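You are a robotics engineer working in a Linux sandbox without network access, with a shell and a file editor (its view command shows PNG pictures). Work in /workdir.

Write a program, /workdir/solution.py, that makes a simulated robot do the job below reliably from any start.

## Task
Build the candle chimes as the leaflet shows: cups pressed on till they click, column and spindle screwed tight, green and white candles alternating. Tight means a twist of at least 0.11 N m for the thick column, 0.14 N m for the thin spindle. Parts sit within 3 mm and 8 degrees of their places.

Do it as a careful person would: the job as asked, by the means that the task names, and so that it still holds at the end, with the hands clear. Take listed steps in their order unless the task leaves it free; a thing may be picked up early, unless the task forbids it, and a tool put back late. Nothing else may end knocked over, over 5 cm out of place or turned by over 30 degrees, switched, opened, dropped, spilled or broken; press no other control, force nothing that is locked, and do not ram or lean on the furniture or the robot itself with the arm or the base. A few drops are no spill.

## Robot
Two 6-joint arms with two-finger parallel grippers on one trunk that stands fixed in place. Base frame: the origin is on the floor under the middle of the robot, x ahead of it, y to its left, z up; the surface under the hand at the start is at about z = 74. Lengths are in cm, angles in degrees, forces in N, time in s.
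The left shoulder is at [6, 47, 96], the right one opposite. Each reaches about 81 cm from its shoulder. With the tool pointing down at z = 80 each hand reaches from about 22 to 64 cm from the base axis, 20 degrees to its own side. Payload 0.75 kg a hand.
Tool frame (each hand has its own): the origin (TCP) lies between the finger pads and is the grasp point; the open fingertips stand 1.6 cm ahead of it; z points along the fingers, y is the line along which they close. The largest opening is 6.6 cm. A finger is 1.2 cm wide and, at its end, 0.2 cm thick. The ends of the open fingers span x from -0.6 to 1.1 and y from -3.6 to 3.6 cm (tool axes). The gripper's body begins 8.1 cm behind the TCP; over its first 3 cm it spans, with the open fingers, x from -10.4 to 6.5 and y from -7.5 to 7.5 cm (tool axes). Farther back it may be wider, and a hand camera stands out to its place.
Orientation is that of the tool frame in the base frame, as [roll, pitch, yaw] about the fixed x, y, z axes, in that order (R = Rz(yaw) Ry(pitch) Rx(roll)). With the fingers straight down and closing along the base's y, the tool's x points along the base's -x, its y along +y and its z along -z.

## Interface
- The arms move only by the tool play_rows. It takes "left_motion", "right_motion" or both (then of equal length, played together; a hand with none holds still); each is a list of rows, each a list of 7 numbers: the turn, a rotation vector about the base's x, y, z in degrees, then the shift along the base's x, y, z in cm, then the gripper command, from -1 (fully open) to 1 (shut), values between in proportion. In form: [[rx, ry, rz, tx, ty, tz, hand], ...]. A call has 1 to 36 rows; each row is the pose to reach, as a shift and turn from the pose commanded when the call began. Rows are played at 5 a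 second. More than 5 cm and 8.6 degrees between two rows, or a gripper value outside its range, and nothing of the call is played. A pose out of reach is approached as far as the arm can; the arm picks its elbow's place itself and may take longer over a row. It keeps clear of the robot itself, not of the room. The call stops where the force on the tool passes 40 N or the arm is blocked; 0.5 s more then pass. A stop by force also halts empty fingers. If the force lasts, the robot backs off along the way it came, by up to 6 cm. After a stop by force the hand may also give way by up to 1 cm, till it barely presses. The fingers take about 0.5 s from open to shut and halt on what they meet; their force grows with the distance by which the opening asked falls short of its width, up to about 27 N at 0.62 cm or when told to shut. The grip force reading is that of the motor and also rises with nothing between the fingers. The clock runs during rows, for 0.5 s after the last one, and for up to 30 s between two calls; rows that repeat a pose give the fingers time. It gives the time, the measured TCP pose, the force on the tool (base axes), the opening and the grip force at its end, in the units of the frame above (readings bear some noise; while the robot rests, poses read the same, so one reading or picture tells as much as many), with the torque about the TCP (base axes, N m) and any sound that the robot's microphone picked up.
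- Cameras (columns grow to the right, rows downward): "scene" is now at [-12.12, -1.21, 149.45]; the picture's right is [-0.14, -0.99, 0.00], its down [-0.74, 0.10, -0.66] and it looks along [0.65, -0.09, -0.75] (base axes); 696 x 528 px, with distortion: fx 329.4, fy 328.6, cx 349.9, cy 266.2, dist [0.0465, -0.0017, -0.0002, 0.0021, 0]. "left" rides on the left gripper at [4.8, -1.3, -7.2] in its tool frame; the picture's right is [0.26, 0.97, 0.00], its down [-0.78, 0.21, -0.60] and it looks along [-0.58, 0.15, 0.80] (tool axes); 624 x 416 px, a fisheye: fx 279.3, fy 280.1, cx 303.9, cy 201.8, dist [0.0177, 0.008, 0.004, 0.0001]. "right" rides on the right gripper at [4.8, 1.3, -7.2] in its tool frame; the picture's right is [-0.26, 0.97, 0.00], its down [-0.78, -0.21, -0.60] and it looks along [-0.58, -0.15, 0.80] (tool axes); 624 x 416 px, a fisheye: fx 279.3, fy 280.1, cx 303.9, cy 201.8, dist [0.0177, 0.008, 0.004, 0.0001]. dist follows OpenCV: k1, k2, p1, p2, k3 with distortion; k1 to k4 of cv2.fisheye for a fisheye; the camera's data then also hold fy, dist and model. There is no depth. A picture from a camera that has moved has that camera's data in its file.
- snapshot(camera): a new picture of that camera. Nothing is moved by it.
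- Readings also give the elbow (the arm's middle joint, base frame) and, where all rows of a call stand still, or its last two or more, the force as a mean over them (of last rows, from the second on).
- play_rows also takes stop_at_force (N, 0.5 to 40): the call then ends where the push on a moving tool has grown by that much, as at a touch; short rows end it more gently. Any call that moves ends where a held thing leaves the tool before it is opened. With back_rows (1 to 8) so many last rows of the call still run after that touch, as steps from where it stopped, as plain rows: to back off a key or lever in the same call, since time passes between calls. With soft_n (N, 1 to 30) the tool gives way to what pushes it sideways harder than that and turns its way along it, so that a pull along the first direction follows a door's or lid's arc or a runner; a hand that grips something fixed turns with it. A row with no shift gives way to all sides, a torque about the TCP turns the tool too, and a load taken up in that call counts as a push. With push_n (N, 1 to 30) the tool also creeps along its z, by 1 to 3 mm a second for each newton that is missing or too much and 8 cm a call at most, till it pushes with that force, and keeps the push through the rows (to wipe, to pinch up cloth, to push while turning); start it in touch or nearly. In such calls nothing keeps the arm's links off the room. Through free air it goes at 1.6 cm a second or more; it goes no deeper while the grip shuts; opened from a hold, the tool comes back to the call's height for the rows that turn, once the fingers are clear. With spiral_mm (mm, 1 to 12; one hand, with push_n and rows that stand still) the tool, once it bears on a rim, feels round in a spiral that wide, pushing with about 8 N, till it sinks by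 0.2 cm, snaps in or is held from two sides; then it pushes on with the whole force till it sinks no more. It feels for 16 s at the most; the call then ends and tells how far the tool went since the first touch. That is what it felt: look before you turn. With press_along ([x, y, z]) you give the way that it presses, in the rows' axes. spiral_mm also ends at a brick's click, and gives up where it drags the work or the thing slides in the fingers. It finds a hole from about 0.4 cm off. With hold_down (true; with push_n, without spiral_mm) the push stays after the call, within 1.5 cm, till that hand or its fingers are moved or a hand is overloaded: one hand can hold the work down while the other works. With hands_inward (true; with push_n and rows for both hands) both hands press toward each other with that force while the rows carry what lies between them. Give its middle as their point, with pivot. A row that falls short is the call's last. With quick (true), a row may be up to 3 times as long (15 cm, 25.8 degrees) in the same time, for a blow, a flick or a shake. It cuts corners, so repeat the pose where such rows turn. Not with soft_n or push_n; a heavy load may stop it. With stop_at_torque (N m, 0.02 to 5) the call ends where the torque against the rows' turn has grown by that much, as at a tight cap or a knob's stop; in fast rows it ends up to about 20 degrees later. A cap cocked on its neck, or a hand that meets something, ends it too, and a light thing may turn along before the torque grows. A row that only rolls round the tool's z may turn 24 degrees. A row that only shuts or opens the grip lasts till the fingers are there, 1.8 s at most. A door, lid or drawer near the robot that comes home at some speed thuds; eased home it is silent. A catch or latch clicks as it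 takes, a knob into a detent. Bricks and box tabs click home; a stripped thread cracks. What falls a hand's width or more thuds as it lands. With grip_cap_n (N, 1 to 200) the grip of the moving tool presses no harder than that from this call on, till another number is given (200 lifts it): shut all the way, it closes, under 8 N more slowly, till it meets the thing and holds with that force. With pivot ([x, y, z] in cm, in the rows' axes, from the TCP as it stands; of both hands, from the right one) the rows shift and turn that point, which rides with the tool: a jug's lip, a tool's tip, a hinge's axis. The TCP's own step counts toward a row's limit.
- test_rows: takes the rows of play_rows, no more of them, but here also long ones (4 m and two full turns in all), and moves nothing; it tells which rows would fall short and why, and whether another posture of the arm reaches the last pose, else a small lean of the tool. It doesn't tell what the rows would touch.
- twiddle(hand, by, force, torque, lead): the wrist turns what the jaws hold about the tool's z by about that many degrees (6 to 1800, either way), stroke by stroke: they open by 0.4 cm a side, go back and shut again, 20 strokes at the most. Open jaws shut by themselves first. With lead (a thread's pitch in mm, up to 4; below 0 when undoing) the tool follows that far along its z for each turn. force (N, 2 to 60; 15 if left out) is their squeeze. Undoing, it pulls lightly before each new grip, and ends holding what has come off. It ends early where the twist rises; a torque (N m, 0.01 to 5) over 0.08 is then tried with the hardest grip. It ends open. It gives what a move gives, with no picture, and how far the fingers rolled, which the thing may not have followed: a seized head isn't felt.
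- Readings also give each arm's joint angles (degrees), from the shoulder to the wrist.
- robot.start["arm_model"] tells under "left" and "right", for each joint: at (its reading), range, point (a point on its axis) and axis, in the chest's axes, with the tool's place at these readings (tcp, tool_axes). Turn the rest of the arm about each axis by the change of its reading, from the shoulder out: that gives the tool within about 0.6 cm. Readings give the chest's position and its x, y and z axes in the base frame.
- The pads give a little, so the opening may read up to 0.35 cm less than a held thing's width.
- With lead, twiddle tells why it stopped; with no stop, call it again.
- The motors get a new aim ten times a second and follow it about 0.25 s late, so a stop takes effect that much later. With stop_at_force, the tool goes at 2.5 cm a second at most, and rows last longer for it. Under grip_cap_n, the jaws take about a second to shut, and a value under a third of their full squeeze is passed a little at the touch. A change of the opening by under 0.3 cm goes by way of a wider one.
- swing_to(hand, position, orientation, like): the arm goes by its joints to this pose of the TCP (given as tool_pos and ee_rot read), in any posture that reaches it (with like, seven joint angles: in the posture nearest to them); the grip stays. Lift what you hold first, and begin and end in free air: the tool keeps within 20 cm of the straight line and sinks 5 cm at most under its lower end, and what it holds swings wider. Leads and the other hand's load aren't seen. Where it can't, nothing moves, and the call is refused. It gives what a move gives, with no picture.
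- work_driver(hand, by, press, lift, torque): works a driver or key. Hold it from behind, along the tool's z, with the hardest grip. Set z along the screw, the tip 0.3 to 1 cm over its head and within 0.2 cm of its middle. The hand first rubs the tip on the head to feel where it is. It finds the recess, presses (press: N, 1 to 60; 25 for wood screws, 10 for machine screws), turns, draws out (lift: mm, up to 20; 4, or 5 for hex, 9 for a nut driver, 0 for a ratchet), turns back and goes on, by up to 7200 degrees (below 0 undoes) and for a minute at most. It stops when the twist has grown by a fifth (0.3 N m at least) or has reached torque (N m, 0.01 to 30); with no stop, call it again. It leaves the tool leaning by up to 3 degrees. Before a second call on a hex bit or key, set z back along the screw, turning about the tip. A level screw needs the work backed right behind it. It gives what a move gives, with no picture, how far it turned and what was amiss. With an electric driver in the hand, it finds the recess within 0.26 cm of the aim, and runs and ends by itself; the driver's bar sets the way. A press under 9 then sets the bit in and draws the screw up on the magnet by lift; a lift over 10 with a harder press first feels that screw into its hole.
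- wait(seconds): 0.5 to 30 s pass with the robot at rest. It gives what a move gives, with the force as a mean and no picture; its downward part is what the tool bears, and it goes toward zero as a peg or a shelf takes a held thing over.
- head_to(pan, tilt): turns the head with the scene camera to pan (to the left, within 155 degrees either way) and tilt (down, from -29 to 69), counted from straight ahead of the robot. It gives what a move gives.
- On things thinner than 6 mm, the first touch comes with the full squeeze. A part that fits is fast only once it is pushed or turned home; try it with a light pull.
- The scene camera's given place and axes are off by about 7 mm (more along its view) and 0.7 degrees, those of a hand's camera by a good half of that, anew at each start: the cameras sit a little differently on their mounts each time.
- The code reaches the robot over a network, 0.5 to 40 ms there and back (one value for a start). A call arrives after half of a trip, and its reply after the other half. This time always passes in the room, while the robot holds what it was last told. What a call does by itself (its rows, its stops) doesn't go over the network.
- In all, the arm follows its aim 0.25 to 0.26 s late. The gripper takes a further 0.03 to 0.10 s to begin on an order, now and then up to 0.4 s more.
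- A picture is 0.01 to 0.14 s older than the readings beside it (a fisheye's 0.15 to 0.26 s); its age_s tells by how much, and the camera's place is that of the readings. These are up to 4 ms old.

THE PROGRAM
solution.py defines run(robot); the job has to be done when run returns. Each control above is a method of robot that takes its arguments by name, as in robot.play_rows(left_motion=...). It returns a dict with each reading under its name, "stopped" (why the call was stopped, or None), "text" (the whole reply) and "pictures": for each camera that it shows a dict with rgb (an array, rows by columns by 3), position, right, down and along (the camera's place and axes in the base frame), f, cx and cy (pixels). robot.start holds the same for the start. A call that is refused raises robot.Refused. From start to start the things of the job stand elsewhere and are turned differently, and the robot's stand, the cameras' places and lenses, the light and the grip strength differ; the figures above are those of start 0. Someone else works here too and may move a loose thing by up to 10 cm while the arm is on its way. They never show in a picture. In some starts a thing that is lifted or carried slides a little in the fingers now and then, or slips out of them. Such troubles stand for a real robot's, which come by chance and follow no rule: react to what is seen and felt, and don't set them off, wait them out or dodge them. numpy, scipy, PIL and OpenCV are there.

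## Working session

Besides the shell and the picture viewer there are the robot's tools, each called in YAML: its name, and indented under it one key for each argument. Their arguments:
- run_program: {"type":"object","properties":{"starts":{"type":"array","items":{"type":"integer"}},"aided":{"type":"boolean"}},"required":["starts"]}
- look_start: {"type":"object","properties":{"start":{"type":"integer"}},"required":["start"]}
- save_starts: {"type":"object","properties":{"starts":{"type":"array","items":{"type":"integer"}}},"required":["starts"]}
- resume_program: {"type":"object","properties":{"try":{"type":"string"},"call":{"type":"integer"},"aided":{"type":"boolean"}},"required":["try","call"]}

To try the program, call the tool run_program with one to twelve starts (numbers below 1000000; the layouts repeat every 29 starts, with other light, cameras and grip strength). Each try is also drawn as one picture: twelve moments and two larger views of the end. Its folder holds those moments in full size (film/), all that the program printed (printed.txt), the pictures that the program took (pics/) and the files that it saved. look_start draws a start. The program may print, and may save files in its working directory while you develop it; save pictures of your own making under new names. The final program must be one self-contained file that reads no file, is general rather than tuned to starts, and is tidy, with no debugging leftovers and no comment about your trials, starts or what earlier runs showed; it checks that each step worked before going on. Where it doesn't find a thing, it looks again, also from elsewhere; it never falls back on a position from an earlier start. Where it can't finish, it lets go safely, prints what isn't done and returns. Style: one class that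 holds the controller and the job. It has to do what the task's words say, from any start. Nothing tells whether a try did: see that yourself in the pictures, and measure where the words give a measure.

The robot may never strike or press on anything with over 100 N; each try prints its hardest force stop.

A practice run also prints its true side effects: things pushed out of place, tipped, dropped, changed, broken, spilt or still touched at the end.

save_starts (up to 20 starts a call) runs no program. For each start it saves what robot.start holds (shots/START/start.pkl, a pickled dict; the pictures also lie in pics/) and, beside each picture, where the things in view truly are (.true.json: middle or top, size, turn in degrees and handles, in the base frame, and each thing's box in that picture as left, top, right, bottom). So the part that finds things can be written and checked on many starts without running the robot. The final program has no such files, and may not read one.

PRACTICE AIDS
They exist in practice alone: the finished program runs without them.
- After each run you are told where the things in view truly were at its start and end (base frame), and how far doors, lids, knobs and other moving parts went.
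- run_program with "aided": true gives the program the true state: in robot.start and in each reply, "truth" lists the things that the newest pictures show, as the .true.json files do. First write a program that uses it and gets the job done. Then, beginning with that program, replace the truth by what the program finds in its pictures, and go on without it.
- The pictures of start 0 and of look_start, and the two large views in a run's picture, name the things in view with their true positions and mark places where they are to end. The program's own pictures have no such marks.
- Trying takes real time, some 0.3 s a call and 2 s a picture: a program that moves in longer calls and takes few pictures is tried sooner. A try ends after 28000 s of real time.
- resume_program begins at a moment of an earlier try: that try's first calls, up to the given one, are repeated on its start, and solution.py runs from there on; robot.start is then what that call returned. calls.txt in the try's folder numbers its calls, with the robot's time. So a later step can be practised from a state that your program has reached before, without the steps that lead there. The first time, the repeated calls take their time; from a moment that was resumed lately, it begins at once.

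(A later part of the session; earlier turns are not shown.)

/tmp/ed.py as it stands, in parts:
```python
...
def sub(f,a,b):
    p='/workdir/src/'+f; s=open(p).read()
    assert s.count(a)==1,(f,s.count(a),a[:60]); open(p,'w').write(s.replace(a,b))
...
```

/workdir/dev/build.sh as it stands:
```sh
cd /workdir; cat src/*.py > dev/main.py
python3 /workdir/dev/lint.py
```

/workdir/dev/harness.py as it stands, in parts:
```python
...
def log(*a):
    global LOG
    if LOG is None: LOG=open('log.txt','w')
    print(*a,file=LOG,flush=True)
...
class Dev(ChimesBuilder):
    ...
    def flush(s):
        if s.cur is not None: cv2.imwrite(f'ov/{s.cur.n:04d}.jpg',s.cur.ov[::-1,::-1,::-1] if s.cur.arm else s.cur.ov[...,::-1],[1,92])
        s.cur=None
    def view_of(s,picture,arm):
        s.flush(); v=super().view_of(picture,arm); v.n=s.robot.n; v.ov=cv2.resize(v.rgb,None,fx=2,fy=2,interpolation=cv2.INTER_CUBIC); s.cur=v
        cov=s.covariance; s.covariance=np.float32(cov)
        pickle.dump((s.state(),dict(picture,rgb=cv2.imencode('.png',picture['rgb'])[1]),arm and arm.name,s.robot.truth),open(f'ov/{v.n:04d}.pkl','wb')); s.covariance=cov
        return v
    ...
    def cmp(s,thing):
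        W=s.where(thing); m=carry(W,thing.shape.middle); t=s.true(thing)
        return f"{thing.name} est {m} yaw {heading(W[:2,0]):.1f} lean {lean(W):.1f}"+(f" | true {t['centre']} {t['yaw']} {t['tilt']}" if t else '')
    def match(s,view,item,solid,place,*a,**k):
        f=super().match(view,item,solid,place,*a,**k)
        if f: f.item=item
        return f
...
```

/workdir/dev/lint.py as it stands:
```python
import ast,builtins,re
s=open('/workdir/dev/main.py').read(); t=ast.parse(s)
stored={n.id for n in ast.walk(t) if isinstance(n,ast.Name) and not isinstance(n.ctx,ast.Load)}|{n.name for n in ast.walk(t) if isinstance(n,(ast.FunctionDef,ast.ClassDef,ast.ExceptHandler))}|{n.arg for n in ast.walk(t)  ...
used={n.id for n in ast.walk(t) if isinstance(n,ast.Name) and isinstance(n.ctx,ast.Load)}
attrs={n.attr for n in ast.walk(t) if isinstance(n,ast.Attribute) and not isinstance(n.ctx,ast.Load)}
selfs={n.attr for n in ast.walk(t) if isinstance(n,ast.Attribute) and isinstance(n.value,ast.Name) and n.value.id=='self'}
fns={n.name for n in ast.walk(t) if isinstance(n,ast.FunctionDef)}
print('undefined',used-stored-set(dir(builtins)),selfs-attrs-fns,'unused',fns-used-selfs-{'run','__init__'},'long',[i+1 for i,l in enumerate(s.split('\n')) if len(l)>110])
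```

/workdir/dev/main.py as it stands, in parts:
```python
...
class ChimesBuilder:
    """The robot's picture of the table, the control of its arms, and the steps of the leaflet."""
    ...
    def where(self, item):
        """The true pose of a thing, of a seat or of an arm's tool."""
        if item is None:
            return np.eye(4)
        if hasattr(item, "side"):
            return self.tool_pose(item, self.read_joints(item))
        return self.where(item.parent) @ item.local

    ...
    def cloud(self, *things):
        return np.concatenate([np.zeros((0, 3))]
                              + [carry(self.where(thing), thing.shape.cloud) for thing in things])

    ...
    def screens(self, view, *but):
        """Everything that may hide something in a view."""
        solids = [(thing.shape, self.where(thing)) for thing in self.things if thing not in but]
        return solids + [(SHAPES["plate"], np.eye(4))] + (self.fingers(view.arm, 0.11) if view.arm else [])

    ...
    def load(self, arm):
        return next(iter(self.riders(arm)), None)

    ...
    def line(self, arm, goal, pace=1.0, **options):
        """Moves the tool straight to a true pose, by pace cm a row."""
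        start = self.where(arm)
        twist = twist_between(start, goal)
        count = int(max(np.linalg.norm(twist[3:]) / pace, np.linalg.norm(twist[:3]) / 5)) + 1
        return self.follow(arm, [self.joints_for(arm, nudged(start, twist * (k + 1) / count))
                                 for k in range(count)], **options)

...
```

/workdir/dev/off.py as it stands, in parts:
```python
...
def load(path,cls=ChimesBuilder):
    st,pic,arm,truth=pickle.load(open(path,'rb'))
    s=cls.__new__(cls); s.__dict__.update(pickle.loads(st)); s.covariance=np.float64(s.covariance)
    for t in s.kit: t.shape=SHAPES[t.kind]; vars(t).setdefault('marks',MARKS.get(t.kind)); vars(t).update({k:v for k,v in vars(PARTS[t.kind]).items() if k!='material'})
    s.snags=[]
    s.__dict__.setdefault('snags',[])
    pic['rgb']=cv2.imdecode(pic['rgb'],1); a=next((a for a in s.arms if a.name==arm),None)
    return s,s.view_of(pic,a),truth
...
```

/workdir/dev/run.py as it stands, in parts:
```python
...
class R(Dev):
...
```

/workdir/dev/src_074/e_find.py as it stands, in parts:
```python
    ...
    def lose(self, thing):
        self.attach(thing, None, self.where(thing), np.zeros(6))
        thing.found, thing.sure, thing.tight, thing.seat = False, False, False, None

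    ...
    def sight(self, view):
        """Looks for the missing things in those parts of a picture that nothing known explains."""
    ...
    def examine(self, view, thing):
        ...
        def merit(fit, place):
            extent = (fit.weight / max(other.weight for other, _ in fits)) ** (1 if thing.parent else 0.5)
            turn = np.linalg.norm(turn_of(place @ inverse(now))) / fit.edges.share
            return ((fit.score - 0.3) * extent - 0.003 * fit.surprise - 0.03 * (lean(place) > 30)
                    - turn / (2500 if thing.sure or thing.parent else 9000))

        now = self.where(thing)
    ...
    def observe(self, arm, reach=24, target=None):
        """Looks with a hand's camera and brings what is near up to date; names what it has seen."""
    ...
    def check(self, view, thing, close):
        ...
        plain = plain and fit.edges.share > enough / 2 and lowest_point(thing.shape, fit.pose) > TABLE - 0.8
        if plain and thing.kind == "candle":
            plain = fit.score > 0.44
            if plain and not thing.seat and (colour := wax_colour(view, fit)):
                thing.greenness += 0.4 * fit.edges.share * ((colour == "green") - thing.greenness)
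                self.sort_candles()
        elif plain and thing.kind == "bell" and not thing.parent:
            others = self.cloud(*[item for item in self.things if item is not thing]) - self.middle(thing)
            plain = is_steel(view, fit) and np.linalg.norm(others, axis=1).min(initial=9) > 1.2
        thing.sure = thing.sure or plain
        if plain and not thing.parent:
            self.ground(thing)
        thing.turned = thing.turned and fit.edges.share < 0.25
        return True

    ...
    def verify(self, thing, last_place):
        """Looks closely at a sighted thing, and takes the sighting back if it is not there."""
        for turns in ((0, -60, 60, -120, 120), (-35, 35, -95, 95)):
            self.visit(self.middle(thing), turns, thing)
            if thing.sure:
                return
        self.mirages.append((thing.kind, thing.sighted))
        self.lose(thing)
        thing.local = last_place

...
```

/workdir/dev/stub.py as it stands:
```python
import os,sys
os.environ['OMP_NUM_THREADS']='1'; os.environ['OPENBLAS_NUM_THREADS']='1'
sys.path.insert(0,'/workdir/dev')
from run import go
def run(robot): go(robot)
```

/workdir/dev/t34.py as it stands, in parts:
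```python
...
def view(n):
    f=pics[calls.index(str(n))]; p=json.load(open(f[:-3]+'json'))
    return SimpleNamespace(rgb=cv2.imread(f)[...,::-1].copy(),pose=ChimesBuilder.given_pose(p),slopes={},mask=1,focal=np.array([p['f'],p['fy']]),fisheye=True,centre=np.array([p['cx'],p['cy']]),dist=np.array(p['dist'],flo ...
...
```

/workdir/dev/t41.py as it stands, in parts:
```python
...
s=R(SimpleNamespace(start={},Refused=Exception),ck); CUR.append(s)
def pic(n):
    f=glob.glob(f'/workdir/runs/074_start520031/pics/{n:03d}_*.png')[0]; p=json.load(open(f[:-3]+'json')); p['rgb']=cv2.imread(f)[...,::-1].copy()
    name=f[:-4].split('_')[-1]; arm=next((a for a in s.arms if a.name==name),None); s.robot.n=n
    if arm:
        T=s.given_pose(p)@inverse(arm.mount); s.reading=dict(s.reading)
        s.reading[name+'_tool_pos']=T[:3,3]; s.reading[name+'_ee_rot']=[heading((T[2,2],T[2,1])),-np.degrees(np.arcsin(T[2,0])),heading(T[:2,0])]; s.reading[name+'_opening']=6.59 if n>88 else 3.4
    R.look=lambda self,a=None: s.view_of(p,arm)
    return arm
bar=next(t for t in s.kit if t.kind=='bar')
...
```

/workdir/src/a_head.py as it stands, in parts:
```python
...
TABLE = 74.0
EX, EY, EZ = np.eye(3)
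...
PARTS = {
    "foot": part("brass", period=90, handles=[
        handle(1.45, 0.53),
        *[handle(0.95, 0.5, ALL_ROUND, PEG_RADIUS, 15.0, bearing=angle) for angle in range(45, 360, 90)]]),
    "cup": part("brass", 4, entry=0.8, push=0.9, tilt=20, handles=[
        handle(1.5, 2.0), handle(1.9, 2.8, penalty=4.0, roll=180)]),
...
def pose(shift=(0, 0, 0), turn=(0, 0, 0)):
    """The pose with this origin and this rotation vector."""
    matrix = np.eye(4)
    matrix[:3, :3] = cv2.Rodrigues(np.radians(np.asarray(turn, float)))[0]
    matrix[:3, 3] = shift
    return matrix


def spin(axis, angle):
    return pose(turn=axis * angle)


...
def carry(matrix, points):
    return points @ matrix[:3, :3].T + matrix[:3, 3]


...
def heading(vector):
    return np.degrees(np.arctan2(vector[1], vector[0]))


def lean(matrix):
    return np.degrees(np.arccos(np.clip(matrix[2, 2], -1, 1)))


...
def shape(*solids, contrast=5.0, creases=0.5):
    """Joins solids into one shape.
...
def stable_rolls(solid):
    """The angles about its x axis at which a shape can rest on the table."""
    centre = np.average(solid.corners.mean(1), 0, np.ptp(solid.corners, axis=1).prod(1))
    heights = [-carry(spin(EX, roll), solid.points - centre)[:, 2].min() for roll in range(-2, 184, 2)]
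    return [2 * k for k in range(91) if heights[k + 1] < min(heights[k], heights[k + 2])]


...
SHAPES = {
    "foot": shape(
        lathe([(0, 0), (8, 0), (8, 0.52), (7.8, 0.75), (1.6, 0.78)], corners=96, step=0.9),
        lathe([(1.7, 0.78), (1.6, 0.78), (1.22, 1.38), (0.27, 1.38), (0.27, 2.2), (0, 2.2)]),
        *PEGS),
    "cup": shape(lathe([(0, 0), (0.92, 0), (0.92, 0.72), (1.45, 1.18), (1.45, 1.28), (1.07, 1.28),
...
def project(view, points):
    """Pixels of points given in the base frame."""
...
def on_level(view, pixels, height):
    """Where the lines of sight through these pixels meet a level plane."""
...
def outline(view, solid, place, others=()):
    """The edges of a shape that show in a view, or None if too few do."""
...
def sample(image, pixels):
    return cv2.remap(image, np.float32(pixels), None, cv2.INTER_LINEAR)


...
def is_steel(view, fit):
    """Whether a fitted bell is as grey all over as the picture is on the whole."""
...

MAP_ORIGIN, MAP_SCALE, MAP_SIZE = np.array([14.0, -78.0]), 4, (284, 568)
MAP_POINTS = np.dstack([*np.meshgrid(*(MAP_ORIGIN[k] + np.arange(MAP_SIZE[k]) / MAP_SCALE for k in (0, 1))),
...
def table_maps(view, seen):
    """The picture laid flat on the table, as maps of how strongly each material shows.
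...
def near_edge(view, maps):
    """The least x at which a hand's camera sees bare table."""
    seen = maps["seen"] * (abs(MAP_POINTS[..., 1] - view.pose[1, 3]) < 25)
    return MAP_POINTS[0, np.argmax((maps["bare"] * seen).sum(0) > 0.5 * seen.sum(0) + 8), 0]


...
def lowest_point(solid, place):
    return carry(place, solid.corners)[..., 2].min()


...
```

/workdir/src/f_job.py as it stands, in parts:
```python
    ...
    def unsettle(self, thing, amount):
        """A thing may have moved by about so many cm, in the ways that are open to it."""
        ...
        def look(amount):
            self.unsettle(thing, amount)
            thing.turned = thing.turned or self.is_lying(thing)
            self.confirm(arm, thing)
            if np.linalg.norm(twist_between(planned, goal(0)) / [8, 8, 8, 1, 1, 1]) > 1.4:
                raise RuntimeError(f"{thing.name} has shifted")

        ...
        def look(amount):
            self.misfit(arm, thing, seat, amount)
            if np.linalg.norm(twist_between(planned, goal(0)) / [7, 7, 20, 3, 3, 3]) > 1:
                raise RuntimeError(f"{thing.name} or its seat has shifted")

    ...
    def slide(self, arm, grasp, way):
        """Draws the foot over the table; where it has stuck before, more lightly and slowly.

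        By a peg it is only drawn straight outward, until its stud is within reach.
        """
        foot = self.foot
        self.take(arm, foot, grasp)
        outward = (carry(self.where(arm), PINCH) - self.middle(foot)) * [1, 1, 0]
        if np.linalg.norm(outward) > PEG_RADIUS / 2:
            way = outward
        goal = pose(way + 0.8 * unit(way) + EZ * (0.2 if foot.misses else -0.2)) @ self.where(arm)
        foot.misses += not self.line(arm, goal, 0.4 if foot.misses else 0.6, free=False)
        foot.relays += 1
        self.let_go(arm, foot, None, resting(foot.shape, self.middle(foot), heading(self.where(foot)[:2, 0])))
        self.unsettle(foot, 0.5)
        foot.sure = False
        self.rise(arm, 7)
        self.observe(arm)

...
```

```bash
cd /workdir/dev; python3 - <<'EOF'
from ed import *
sub('e_find.py','''            return ((fit.score - 0.3) * extent - 0.003 * fit.surprise - 0.03 * (lean(place) > 30)
                    - turn / (2500 if thing.sure or thing.parent else 9000))
''','''            sunk = max(0, TABLE - 0.5 - lowest_point(thing.shape, fit.pose))
            return ((fit.score - 0.3) * extent - (0.03 + 0.3 * sunk) * (lean(place) > 30)
                    - 0.003 * fit.surprise - turn / (2500 if thing.sure or thing.parent else 9000))
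''')
sub('e_find.py','''            if thing.sure:
                return
        self.mirages''','''            if thing.sure:
                return
            self.unsettle(thing, 0.4 * (thing.parent is None))
        self.mirages''')
sub('f_job.py','''        foot.misses += not self.line(arm, goal, 0.4 if foot.misses else 0.6, free=False)
''','''        stopped = not self.line(arm, goal, 0.4 if foot.misses else 0.6, free=False)
        foot.misses += int(stopped or np.linalg.norm((goal - self.where(arm))[:2, 3]) > 2.3)
''')
EOF
sh build.sh; OMP_NUM_THREADS=1 python3 t41.py | grep "bar\|SURE" | cut -c1-200; cat > t43.py <<'EOF'
from t41 import *
s.lose(bar); s.mirages=[('bar',np.array([37.2,2.5,75]))]
a=pic(100); v=s.look(a); s.sight(v); print(s.table, s.cmp(bar), bar.found)
print(on_level(v,[np.array([200+86*210/416,240+165*140/277])],75.4))
a=pic(104); v=s.observe(a,38,bar); print('SURE',bar.sure); s.sight(v); print(s.cmp(bar),bar.found, near_edge(v,table_maps(v,1)))
s.flush()
EOF
OMP_NUM_THREADS=1 python3 t43.py | cut -c1-200; cp /tmp/rp/ov/0104.jpg /workdir/m1.jpg
```

```text
undefined set() set() unused {'work'} long []
82   fit BAD sc 0.07 sur 0.4 vis 0.90 d 14 [ 0.02 -0.01  0.04  0.    0.03  0.01] bar 1 est [31.58 -4.13 74.89] yaw 164.7 lean 0.7
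82 ## lose bar 1 est [31.61 -4.12 74.89] yaw 164.8 lean 0.7 t=147
91 ## sight 1s bar[37.  3.]0 t=147
93   fit ok  sc 0.84 sur 15.7 vis 1.00 d 20 [  2.97   2.21 -16.64  -0.25   0.19  -1.37] bar 1 est [37.17  2.81 74.05] yaw 153.5 lean 176.3
SURE False ['cup 1', 'bar 1']
96   fit ok  sc 0.55 sur 13.8 vis 1.00 d 21 [-8.95 -0.11  1.92  0.16 -0.17 -0.43] bar 1 est [37.32  2.79 74.45] yaw 151.9 lean 8.9
SURE False ['cup 1', 'bar 1']
63 ## lose bar 1 est [31.58 -4.14 74.89] yaw 164.7 lean 0.7 t=147
100 ## sight 2s bar[ 22. -19.]90 t=147
[[ 25.5  -75.75]
 [ 83.75  51.75]] bar 1 est [ 22.01 -18.52  75.39] yaw -84.0 lean 90.0 True
[[39.59 15.97 75.4 ]]
104   fit ok  sc 0.56 sur 1.6 vis 0.40 d 41 [-0.03  0.   -0.03  0.15 -0.01  0.01] foot 1 est [ 48.23 -13.25  75.1 ] yaw 7.9 lean 0.0
104   fit ok  sc 0.73 sur 0.9 vis 1.00 d 29 [ 0.02 -0.06 -0.    0.06 -0.05 -0.01] spindle 1 est [ 34.44 -32.42  78.27] yaw 0.0 lean 0.0
104   fit ok  sc 0.58 sur 11.3 vis 1.00 d 22 [  3.85 -20.94  -5.23   0.95   0.05   0.23] bar 1 est [ 23.   -18.38  75.31] yaw -88.8 lean 111.1
104   fit ok  sc 0.67 sur 0.0 vis 0.90 d 36 [-0.04  0.05  0.08  0.08 -0.03 -0.07] rest 1 est [ 44.68 -32.03  74.6 ] yaw 90.0 lean 0.0
104   fit ok  sc 0.74 sur 0.1 vis 1.00 d 31 [-0.01 -0.01  0.   -0.05  0.05  0.07] bell 2 est [ 33.03 -41.53  75.34] yaw 0.0 lean 0.0
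104   fit ok  sc 0.68 sur 1.4 vis 1.00 d 26 [-0.03 -0.01  0.01 -0.03 -0.01 -0.05] cup 4 est [ 29.42 -17.97  75.4 ] yaw 0.0 lean 0.0
104   fit ok  sc 0.60 sur 0.1 vis 1.00 d 40 [ 0.01  0.    0.01 -0.09  0.07  0.05] bell 1 est [ 46.   -42.79  75.34] yaw 0.0 lean 0.0
SURE True
bar 1 est [ 23.01 -18.38  75.32] yaw -88.8 lean 111.1 True 25.0
```

View /workdir/m1.jpg

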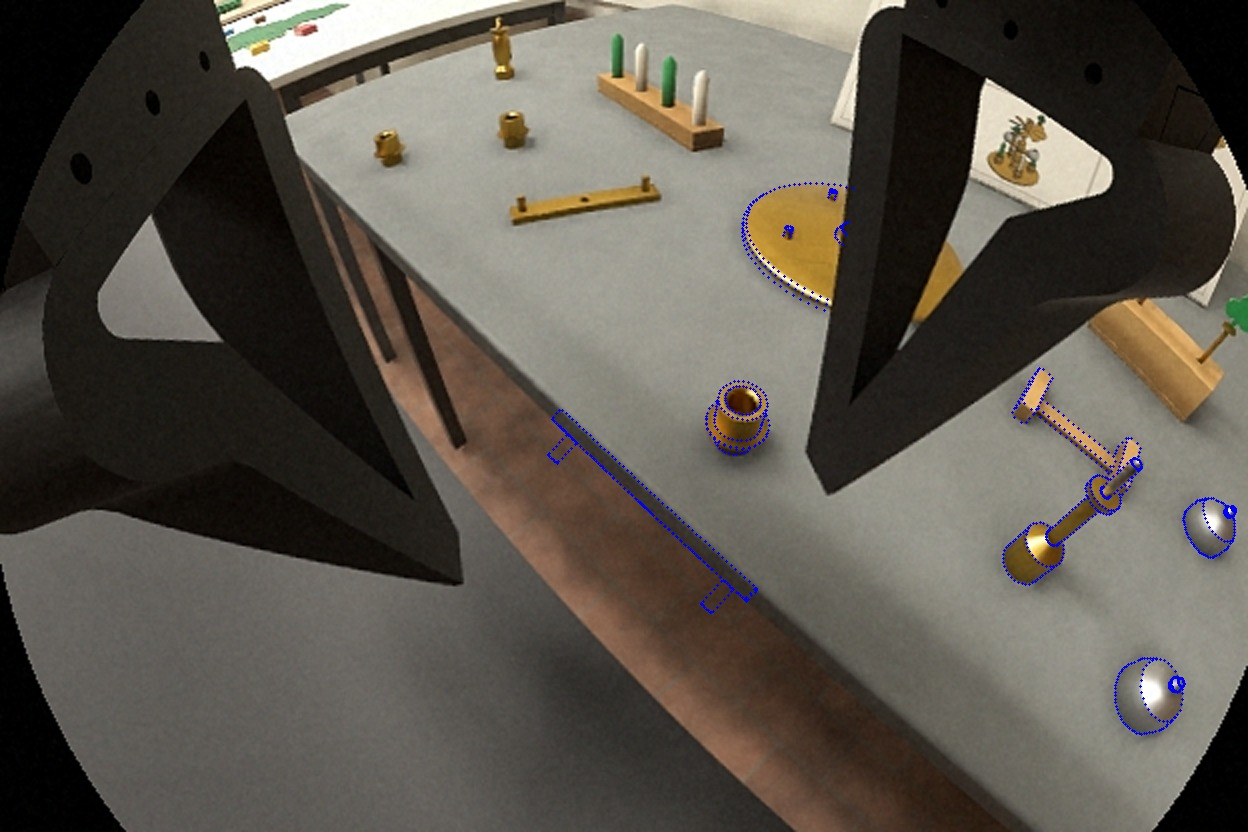

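```bash
cd /workdir/dev; grep -n "^def table_maps" -A26 ../src/a_head.py; grep -n '"bar":' -A3 ../src/a_head.py | tail -5; cat > t42.py <<'EOF'
from t41 import *
harness.LOG=open('/dev/null','w')
def d(f,p): print('  sc %.2f w %.0f sur %.1f'%(f.score,f.weight,f.surprise),'from yaw %.0f lean %.0f'%(heading(p[:2,0]),lean(p)),'to',carry(f.pose,bar.shape.middle),'%.0f %.0f low %.2f'%(heading(f.pose[:2,0]),lean(f.pose),lowest_point(bar.shape,f.pose)))
om=R.match; oe=R.examine; F=[]
def m(self,view,item,solid,place,*a,**k):
    f=om(self,view,item,solid,place,*a,**k)
    if f: F.append((f,place))
    return f
def ex(self,v,t):
    F.clear(); oe(self,v,t)
    if t is bar:
        print(v.n,'->',s.cmp(bar))
        for f,p in sorted(F,key=lambda x:-x[0].score)[:5]: d(f,p)
R.match=m; R.examine=ex
if len(sys.argv)>1: s.observe(pic(82))
s.lose(bar); s.mirages=[]
s.sight(s.observe(pic(91),38)); print(s.cmp(bar))
for n in (93,96):
    s.observe(pic(n),38,bar); print('SURE',bar.sure,s.cmp(bar))
    if not bar.sure: s.unsettle(bar,.4)
s.flush()
EOF
OMP_NUM_THREADS=1 python3 t42.py 1 | cut -c1-200
```

```text
584:def table_maps(view, seen):
585-    """The picture laid flat on the table, as maps of how strongly each material shows.
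586-
587-    The leaflet, whose drawings look like parts, is left out and given as points on it.
588-    """
589-    points = MAP_POINTS.reshape(-1, 3)
590-    seen = seen * in_frame(view, points).reshape(MAP_SIZE[::-1])
591-    smooth = cv2.GaussianBlur(np.float32(view.rgb) + 2, (0, 0), 1.0 if view.fisheye else 0.3)
592-    flat = sample(smooth, project(view, points).reshape(*seen.shape, 2)) + 0.01
593-    middle = np.r_[flat[(seen > 0.5) & (abs(MAP_POINTS - [42, -5, TABLE]) < [18, 48, 1]).all(2)], [[1, 1, 1]]]
594-    middle = middle[middle[:, 2] > 0.65 * np.percentile(middle[:, 2], 90)]
595-    red, green, blue = np.moveaxis(flat / np.median(middle, 0), 2, 0)
596-    around = cv2.medianBlur(np.uint8(np.clip(green, 0, 2) * 120), 35) / 120 + 0.01
597-    warm, leaf = ramp(blue / red, 0.88, 0.55), ramp(green / red, 1.1, 1.3)
598-    pale = ramp(np.minimum(red - 0.5, blue), 0.3, 0.45)
599-    uneven = cv2.morphologyEx(ramp(abs(green / around - 1), 0.06, 0.2), cv2.MORPH_CLOSE, np.ones((5, 5)))
600-    behind = (seen > 0.5) & (MAP_POINTS[..., 0] > 50) & (abs(MAP_POINTS[..., 1] + 5) < 42)
601-    paper = np.uint8((green > 1.33) & (warm < 0.3) & behind)
602-    paper = cv2.morphologyEx(paper, cv2.MORPH_OPEN, np.ones((11, 11)))
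603-    seen, leaflets = np.float32(seen), []
604-    if paper.sum() > 60 * MAP_SCALE ** 2:
605-        hull = cv2.convexHull(cv2.findNonZero(paper))
606-        cv2.polylines(cv2.fillConvexPoly(seen, hull, 0), [hull], True, 0, 5)
607-        rows = np.flatnonzero(cv2.fillConvexPoly(paper, hull, 1).any(1))[::6]
608-        edge = MAP_POINTS[rows, paper[rows].argmax(1)]
609-        sheet = np.concatenate([edge + height * LEAFLET_SLOPE for height in range(0, 26, 2)])
610-        leaflets.append(SimpleNamespace(corners=sheet[None]))
--
326:    "bar": shape(
327-        box(10.8, 1.79, 0.58, step=0.22), lathe([(0.6, 0.58), (0.38, 0.58), (0.38, 0)], corners=16),
328-        *[lathe([(0.5, 0.58), (0.27, 0.58), (0.27, 1.8), (0, 1.8)], pose(EX * x), 16)
329-          for x in (-PIN_RADIUS, PIN_RADIUS)]),
bar 1 est [37.46  2.52 75.4 ] yaw 156.0 lean 0.0
93 -> bar 1 est [37.46  2.53 75.4 ] yaw 170.0 lean 180.0
  sc 0.86 w 60 sur 12.7 from yaw 140 lean 180 to [37.16  2.82 74.11] 153 175 low 72.88
  sc 0.86 w 60 sur 8.4 from yaw 150 lean 180 to [37.16  2.81 74.09] 153 175 low 72.87
  sc 0.78 w 65 sur 11.4 from yaw 170 lean 180 to [37.26  3.02 74.75] 154 171 low 73.72
  sc 0.71 w 62 sur 9.6 from yaw 170 lean 0 to [37.28  2.47 74.54] 155 2 low 73.47
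  sc 0.70 w 63 sur 19.6 from yaw 130 lean 0 to [37.37  2.44 74.5 ] 154 3 low 73.50
SURE False bar 1 est [37.17  2.82 74.05] yaw 153.5 lean 176.3
96 -> bar 1 est [37.17  2.82 74.9 ] yaw 160.0 lean 0.0
  sc 0.88 w 77 sur 6.2 from yaw 153 lean 176 to [37.41  2.68 73.62] 154 175 low 72.64
  sc 0.84 w 80 sur 36.3 from yaw 170 lean 180 to [37.21  2.7  74.06] 154 176 low 72.97
  sc 0.82 w 90 sur 18.6 from yaw 170 lean 0 to [37.32  2.64 74.74] 154 4 low 73.72
  sc 0.81 w 89 sur 5.4 from yaw 160 lean 0 to [37.32  2.64 74.73] 154 4 low 73.70
  sc 0.66 w 68 sur 1.9 from yaw 150 lean 0 to [37.29  2.65 74.81] 154 2 low 73.87
SURE True bar 1 est [37.17  2.66 74.96] yaw 154.3 lean 4.5
```

```bash
cd /workdir/dev; grep -n "^def stable_rolls" -A16 ../src/a_head.py; sed -n 611,616p ../src/a_head.py; cat > t44.py <<'EOF'
from harness import *
import glob,re
for k in PARTS:
    if PARTS[k].entry:
        S=SHAPES[k]; h=lambda r: carry(spin(EX,r),S.cloud.mean(0))[2]-lowest_point(S,spin(EX,r))
        print(k,stable_rolls(S),[round(h(180-d)-h(180),3) for d in (5,10,15,20,25,30)])
def warmth(view,place):
    pts=np.array([(x,0,.29) for x in (-3.5,-2.5,-1.5,1.5,2.5,3.5)])
    c=sample(view.rgb,project(view,carry(place,pts))[None])[0].astype(float); w=view.rgb[::8,::8]; w=w[w[...,1]>25].astype(float)
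    b=lambda c:(c[...,2]+3)/(c[...,:2].max(-1)+3)
    return b(c)/np.median(b(w)), c[:,1].mean()
out=[]
for d in sorted(glob.glob('/workdir/runs/072_*')+glob.glob('/workdir/runs/069_*')):
    ns=[int(l.split()[0]) for l in open(d+'/log.txt') if 'fit ok' in l and ' bar 1 ' in l and float(l.split('vis')[1].split()[0])>.6][:4]
    for n in ns:
        st,p,an,T=pickle.load(open(f'{d}/ov/{n:04d}.pkl','rb')); s=ChimesBuilder.__new__(ChimesBuilder); s.__dict__.update(pickle.loads(st)); s.covariance=np.float64(s.covariance)
        for t in s.kit: t.shape=SHAPES[t.kind]
        p['rgb']=cv2.imdecode(p['rgb'],1); v=s.view_of(p,s.arms[an=='right']); bar=next(t for t in s.kit if t.kind=='bar')
        if bar.parent: continue
        f=s.match(v,bar,bar.shape,s.where(bar),s.screens(v,bar))
        if f and f.good: b,g=warmth(v,f.pose); out.append((round(np.median(b),2),round(b.min(),2),round(g),d[-6:],n))
print(len(out)); print(*sorted(out)[-6:],sep='\n')
EOF
OMP_NUM_THREADS=1 python3 t44.py 2>&1 | sed 's/np.float64//g;s/np.int64//g'
```

```text
302:def stable_rolls(solid):
303-    """The angles about its x axis at which a shape can rest on the table."""
304-    centre = np.average(solid.corners.mean(1), 0, np.ptp(solid.corners, axis=1).prod(1))
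305-    heights = [-carry(spin(EX, roll), solid.points - centre)[:, 2].min() for roll in range(-2, 184, 2)]
306-    return [2 * k for k in range(91) if heights[k + 1] < min(heights[k], heights[k + 2])]
307-
308-
309-PEGS = [lathe([(0.24, 0.78), (0.24, 1.54), (0, 1.54)], spin(EZ, angle) @ pose(EX * PEG_RADIUS), 16)
310-        for angle in range(45, 360, 90)]
311-YOKE = [rod(0.19, -6.2, 6.2, pose(EZ * 0.23, EY * 90), 0.4),
312-        *[lathe([(0, 0.03), (0.68, 0.03), (0.68, 0.89), (0.38, 0.89), (0.2, 0.7)], pose(EX * x), 16)
313-          for x in (-EYELET_RADIUS, EYELET_RADIUS)]]
314-# The small features that alone show how a large part is turned, and the turns that they tell apart.
315-MARKS = {"foot": (shape(*PEGS), np.arange(-45, 45, 1.5)), "wheel": (shape(*YOKE), (-45, 45, 90))}
316-SHAPES = {
317-    "foot": shape(
318-        lathe([(0, 0), (8, 0), (8, 0.52), (7.8, 0.75), (1.6, 0.78)], corners=96, step=0.9),
    return dict(seen=seen, leaflets=leaflets, bare=(green > 0.62) & (warm < 0.3),
                green=leaf, striker=np.maximum(warm, leaf),
                brass=warm * (1 - 0.5 * pale), wood=warm * ramp(blue / red, 0.1, 0.4),
                white=ramp(red / around, 1.08, 1.3) * (1 - warm),
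                steel=uneven * (1 - 2 * np.maximum(warm, leaf)))

cup [0, 66, 104, 180] [(0.091), (0.172), (0.242), (0.299), (0.345), (0.378)]
column [0, 90, 180] [(-0.006), (-0.047), (-0.124), (-0.235), (-0.381), (-0.559)]
bar [0, 90, 116, 180] [(0.017), (0.023), (0.018), (0.002), (-0.025), (-0.062)]
spindle [0, 92] [(-0.02), (-0.086), (-0.198), (-0.355), (-0.556), (-0.799)]
bell [0, 136, 180] [(0.011), (0.009), (-0.006), (-0.035), (-0.077), (-0.132)]
candle [0, 90, 180] [(0.008), (-0.009), (-0.052), (-0.12), (-0.212), (-0.329)]
wheel [0, 90, 156, 180] [(0.068), (0.116), (0.143), (0.15), (0.135), (0.487)]
striker [0, 96, 180] [(0.02), (0.016), (-0.011), (-0.061), (-0.134), (-0.229)]
90
((0.93), (0.37), 236, '520021', 198)
((0.93), (0.37), 241, '520021', 196)
((0.99), (0.41), 245, '310003', 192)
((1.03), (0.36), 224, '310003', 194)
((1.03), (0.97), 255, '520010', 42)
((1.09), (0.94), 212, '310007', 167)
```

```bash
cd /workdir/dev; python3 - <<'EOF'
from ed import *
sub('a_head.py','''    """The angles about its x axis at which a shape can rest on the table."""
    centre = np.average(solid.corners.mean(1), 0, np.ptp(solid.corners, axis=1).prod(1))
    heights = [-carry(spin(EX, roll), solid.points - centre)[:, 2].min() for roll in range(-2, 184, 2)]
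    return [2 * k for k in range(91) if heights[k + 1] < min(heights[k], heights[k + 2])]
''','''    """The angles about its x axis at which a shape comes to rest; upside down only on a broad top."""
    def height(roll):
        return -carry(spin(EX, roll), solid.points - centre)[:, 2].min()

    centre = np.average(solid.corners.mean(1), 0, np.ptp(solid.corners, axis=1).prod(1))
    rolls = [roll for roll in range(0, 180, 2) if height(roll) < min(height(roll - 2), height(roll + 2))]
    return rolls + [180] if height(180) < height(150) else rolls
''')
sub('a_head.py','''MAP_ORIGIN, MAP_SCALE, MAP_SIZE =''','''def is_brass(view, fit):
    """Whether a fitted bar is yellow or glints; the table's dark edge has much the same outline."""
    points = carry(fit.pose, np.linspace([-3.5, 0, 0.29], [3.5, 0, 0.29], 8))
    red, _, blue = np.median(sample(view.rgb, project(view, points)[None])[0], 0)
    return blue < 0.6 * red or red > 150


MAP_ORIGIN, MAP_SCALE, MAP_SIZE =''')
sub('e_find.py','''            plain = is_steel(view, fit) and np.linalg.norm(others, axis=1).min(initial=9) > 1.2
''','''            plain = is_steel(view, fit) and np.linalg.norm(others, axis=1).min(initial=9) > 1.2
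        elif plain and thing.kind == "bar" and not thing.parent:
            plain = is_brass(view, fit)
''')
EOF
sh build.sh; python3 - <<'EOF'
s=open('t44.py').read()
s=s.replace("b,g=warmth(v,f.pose); out.append((round(np.median(b),2),round(b.min(),2),round(g),d[-6:],n))","r,_,b=np.median(sample(v.rgb,project(v,carry(f.pose,np.linspace([-3.5,0,.29],[3.5,0,.29],8)))[None])[0],0); out.append((not is_brass(v,f),round(b/r*(r<=170),2),r,d[-6:],n))")
open('t44.py','w').write(s)
EOF
(OMP_NUM_THREADS=1 python3 t44.py 2>&1 | sed 's/np.float64//g;s/np.int64//g' | cut -c1-50 >/tmp/a &
sed -i 's/^s.flush()/print(np.median(sample(v.rgb,project(v,carry(s.where(bar),np.linspace([-3.5,0,.29],[3.5,0,.29],8)))[None])[0],0))/' t43.py
OMP_NUM_THREADS=1 python3 t42.py 1 | grep "SURE"; OMP_NUM_THREADS=1 python3 t43.py | tail -3; wait); cat /tmp/a
```

```text
undefined set() set() unused {'work'} long []
SURE True bar 1 est [37.23  2.59 74.89] yaw 154.1 lean 0.1
SURE True bar 1 est [37.23  2.6  74.89] yaw 154.2 lean 0.2
SURE False
bar 1 est [ 23.01 -18.38  75.32] yaw -88.8 lean 111.1 True 25.0
[56.5 51.5 45. ]
cup [0, 66, 104, 180] [(0.091), (0.172), (0.242), 
column [0, 90] [(-0.006), (-0.047), (-0.124), (-0.
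bar [0, 90, 116] [(0.017), (0.023), (0.018), (0.00
spindle [0, 92] [(-0.02), (-0.086), (-0.198), (-0.
bell [0, 136] [(0.011), (0.009), (-0.006), (-0.035
candle [0, 90] [(0.008), (-0.009), (-0.052), (-0.1
wheel [0, 90, 156, 180] [(0.068), (0.116), (0.143)
striker [0, 96] [(0.02), (0.016), (-0.011), (-0.06
90
(False, (0.28), (160.0), '520020', 24)
(False, (0.3), (141.5), '520016', 27)
(False, (0.3), (168.5), '310001', 7)
(False, (0.32), (137.5), '520016', 210)
(False, (0.32), (155.0), '520020', 39)
(False, (0.35), (111.5), '310006', 48)
```

```bash
cd /workdir; cat > dev/peg.py <<'EOF'
from run import *
import run
class P(R):
    def picks(s,t):
        if t is s.foot: t.handles=PARTS['foot'].handles[t.relays==0:]
        return super().picks(t)
    def in_the_way(s,spot): return []
    def slide(s,arm,g,way):
        print(s.cmp(s.foot)); super().slide(arm,g,way); print(arm.name,g.tilt,g.width,s.foot.sure,s.foot.misses,s.cmp(s.foot)); raise KeyboardInterrupt
def go(robot): run.go(robot,limit=300,cls=P)
EOF
sed 's/from run import go/from peg import go/' dev/stub.py > solution.py; (OMP_NUM_THREADS=1 timeout 300 python3 dev/mock.py 25 > /tmp/mock25 2>&1 &) ; cd dev; python3 -c "import peg"
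```

```text
(no output)
```

run_program:
  starts: [520024]
  aided: true

```text
start 520024: the program ran to its end; ended at 121 s after 40 calls; force stops 0; side effects: none; picture: runs/076_start520024/film.png
truly, at the start (base frame, cm): chimes foot middle [57.4, -3.3, 75.1], turned -26.0 degrees; green chime candle middle [47.3, 27.1, 77.6], turned -89.0 degrees; white chime candle middle [47.4, 22.1, 77.6], turned -89.0 degrees; green chime candle middle [47.5, 17.1, 77.6], turned -89.0 degrees; white chime candle middle [47.6, 12.1, 77.6], turned -89.0 degrees; bell bar middle [34.9, -4.1, 74.9], turned -44.0 degrees; bell middle [38.9, -28.5, 75.3], turned -129.0 degrees; bell middle [56.3, -25.3, 75.3], turned 23.0 degrees; fan wheel middle [60.4, -47.5, 75.7], turned -180.0 degrees; clover striker middle [62.4, -19.4, 79.0], turned -82.0 degrees; clover striker middle [63.2, -25.5, 79.0], turned -82.0 degrees; candle cup middle [53.9, 31.5, 75.4], turned 47.0 degrees; candle cup middle [43.5, 36.6, 75.4], turned -118.0 degrees; candle cup middle [58.7, 11.2, 75.4], turned 95.0 degrees; candle cup middle [61.9, 43.8, 75.4], turned 0.0 degrees; thick column middle [34.7, 3.8, 77.8], turned -10.0 degrees
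truly, at the end (base frame, cm): chimes foot middle [58.5, -7.0, 75.1], turned -28.0 degrees; green chime candle middle [47.3, 27.1, 77.6], turned -89.0 degrees; white chime candle middle [47.4, 22.1, 77.6], turned -89.0 degrees; green chime candle middle [47.5, 17.1, 77.6], turned -89.0 degrees; white chime candle middle [47.6, 12.1, 77.6], turned -89.0 degrees; bell bar middle [34.9, -4.1, 74.9], turned -44.0 degrees; bell middle [38.9, -28.5, 75.3], turned -129.0 degrees; bell middle [56.3, -25.3, 75.3], turned 23.0 degrees; fan wheel middle [60.4, -47.5, 75.7], turned -180.0 degrees; clover striker middle [62.4, -19.4, 79.0], turned -82.0 degrees; clover striker middle [63.2, -25.5, 79.0], turned -82.0 degrees; candle cup middle [53.9, 31.5, 75.4], turned 47.0 degrees; candle cup middle [43.5, 36.6, 75.4], turned -118.0 degrees; candle cup middle [58.7, 11.2, 75.4], turned 95.0 degrees; candle cup middle [61.9, 43.8, 75.4], turned 0.0 degrees; thick column middle [34.7, 3.8, 77.8], turned -10.0 degrees
foot 1 est [57.58 -3.77 75.1 ] yaw 62.8 lean 0.0 | true [57.4, -3.3, 75.1] -26.0 0
right 31 0.5 True 0 foot 1 est [58.48 -7.44 75.1 ] yaw 61.2 lean 0.0 | true [58.5, -7.0, 75.1] -28.0 0
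27:survey [] cpu 36
```

```bash
cd /workdir; cp dev/final_074.py solution.py; cat /tmp/mock25
```

```text
The chimes are built.
25 57s sim 773 calls 523 {'park': 77, 'cross': 263, 'line': 106, 'settle': 75, 'grip': 60, 'rise': 72, 'x': 28, 'roll': 87} nospindle colL0 barL10 fooR30 cupL20 cupL0 cupL10 cupL10 spiR41 colL0 barL0 spiL0 belR20 belR20 canL30 canL20 canL20 canL20 wheR20 strR37 strR31 strL0
```

```bash
cd /workdir; sh dev/build.sh; cp dev/main.py solution.py; cp dev/main.py dev/final_077.py; cp -r src dev/src_077; diff dev/final_074.py solution.py | grep -c '^[<>]'; grep -n "stud" solution.py
```

```text
undefined set() set() unused {'work'} long []
45
2038:        By a peg it is only drawn straight outward, until its stud is within reach.
2244:        # Once the column stands, the foot cannot be drawn by its stud, nor can a hand reach across it.
```

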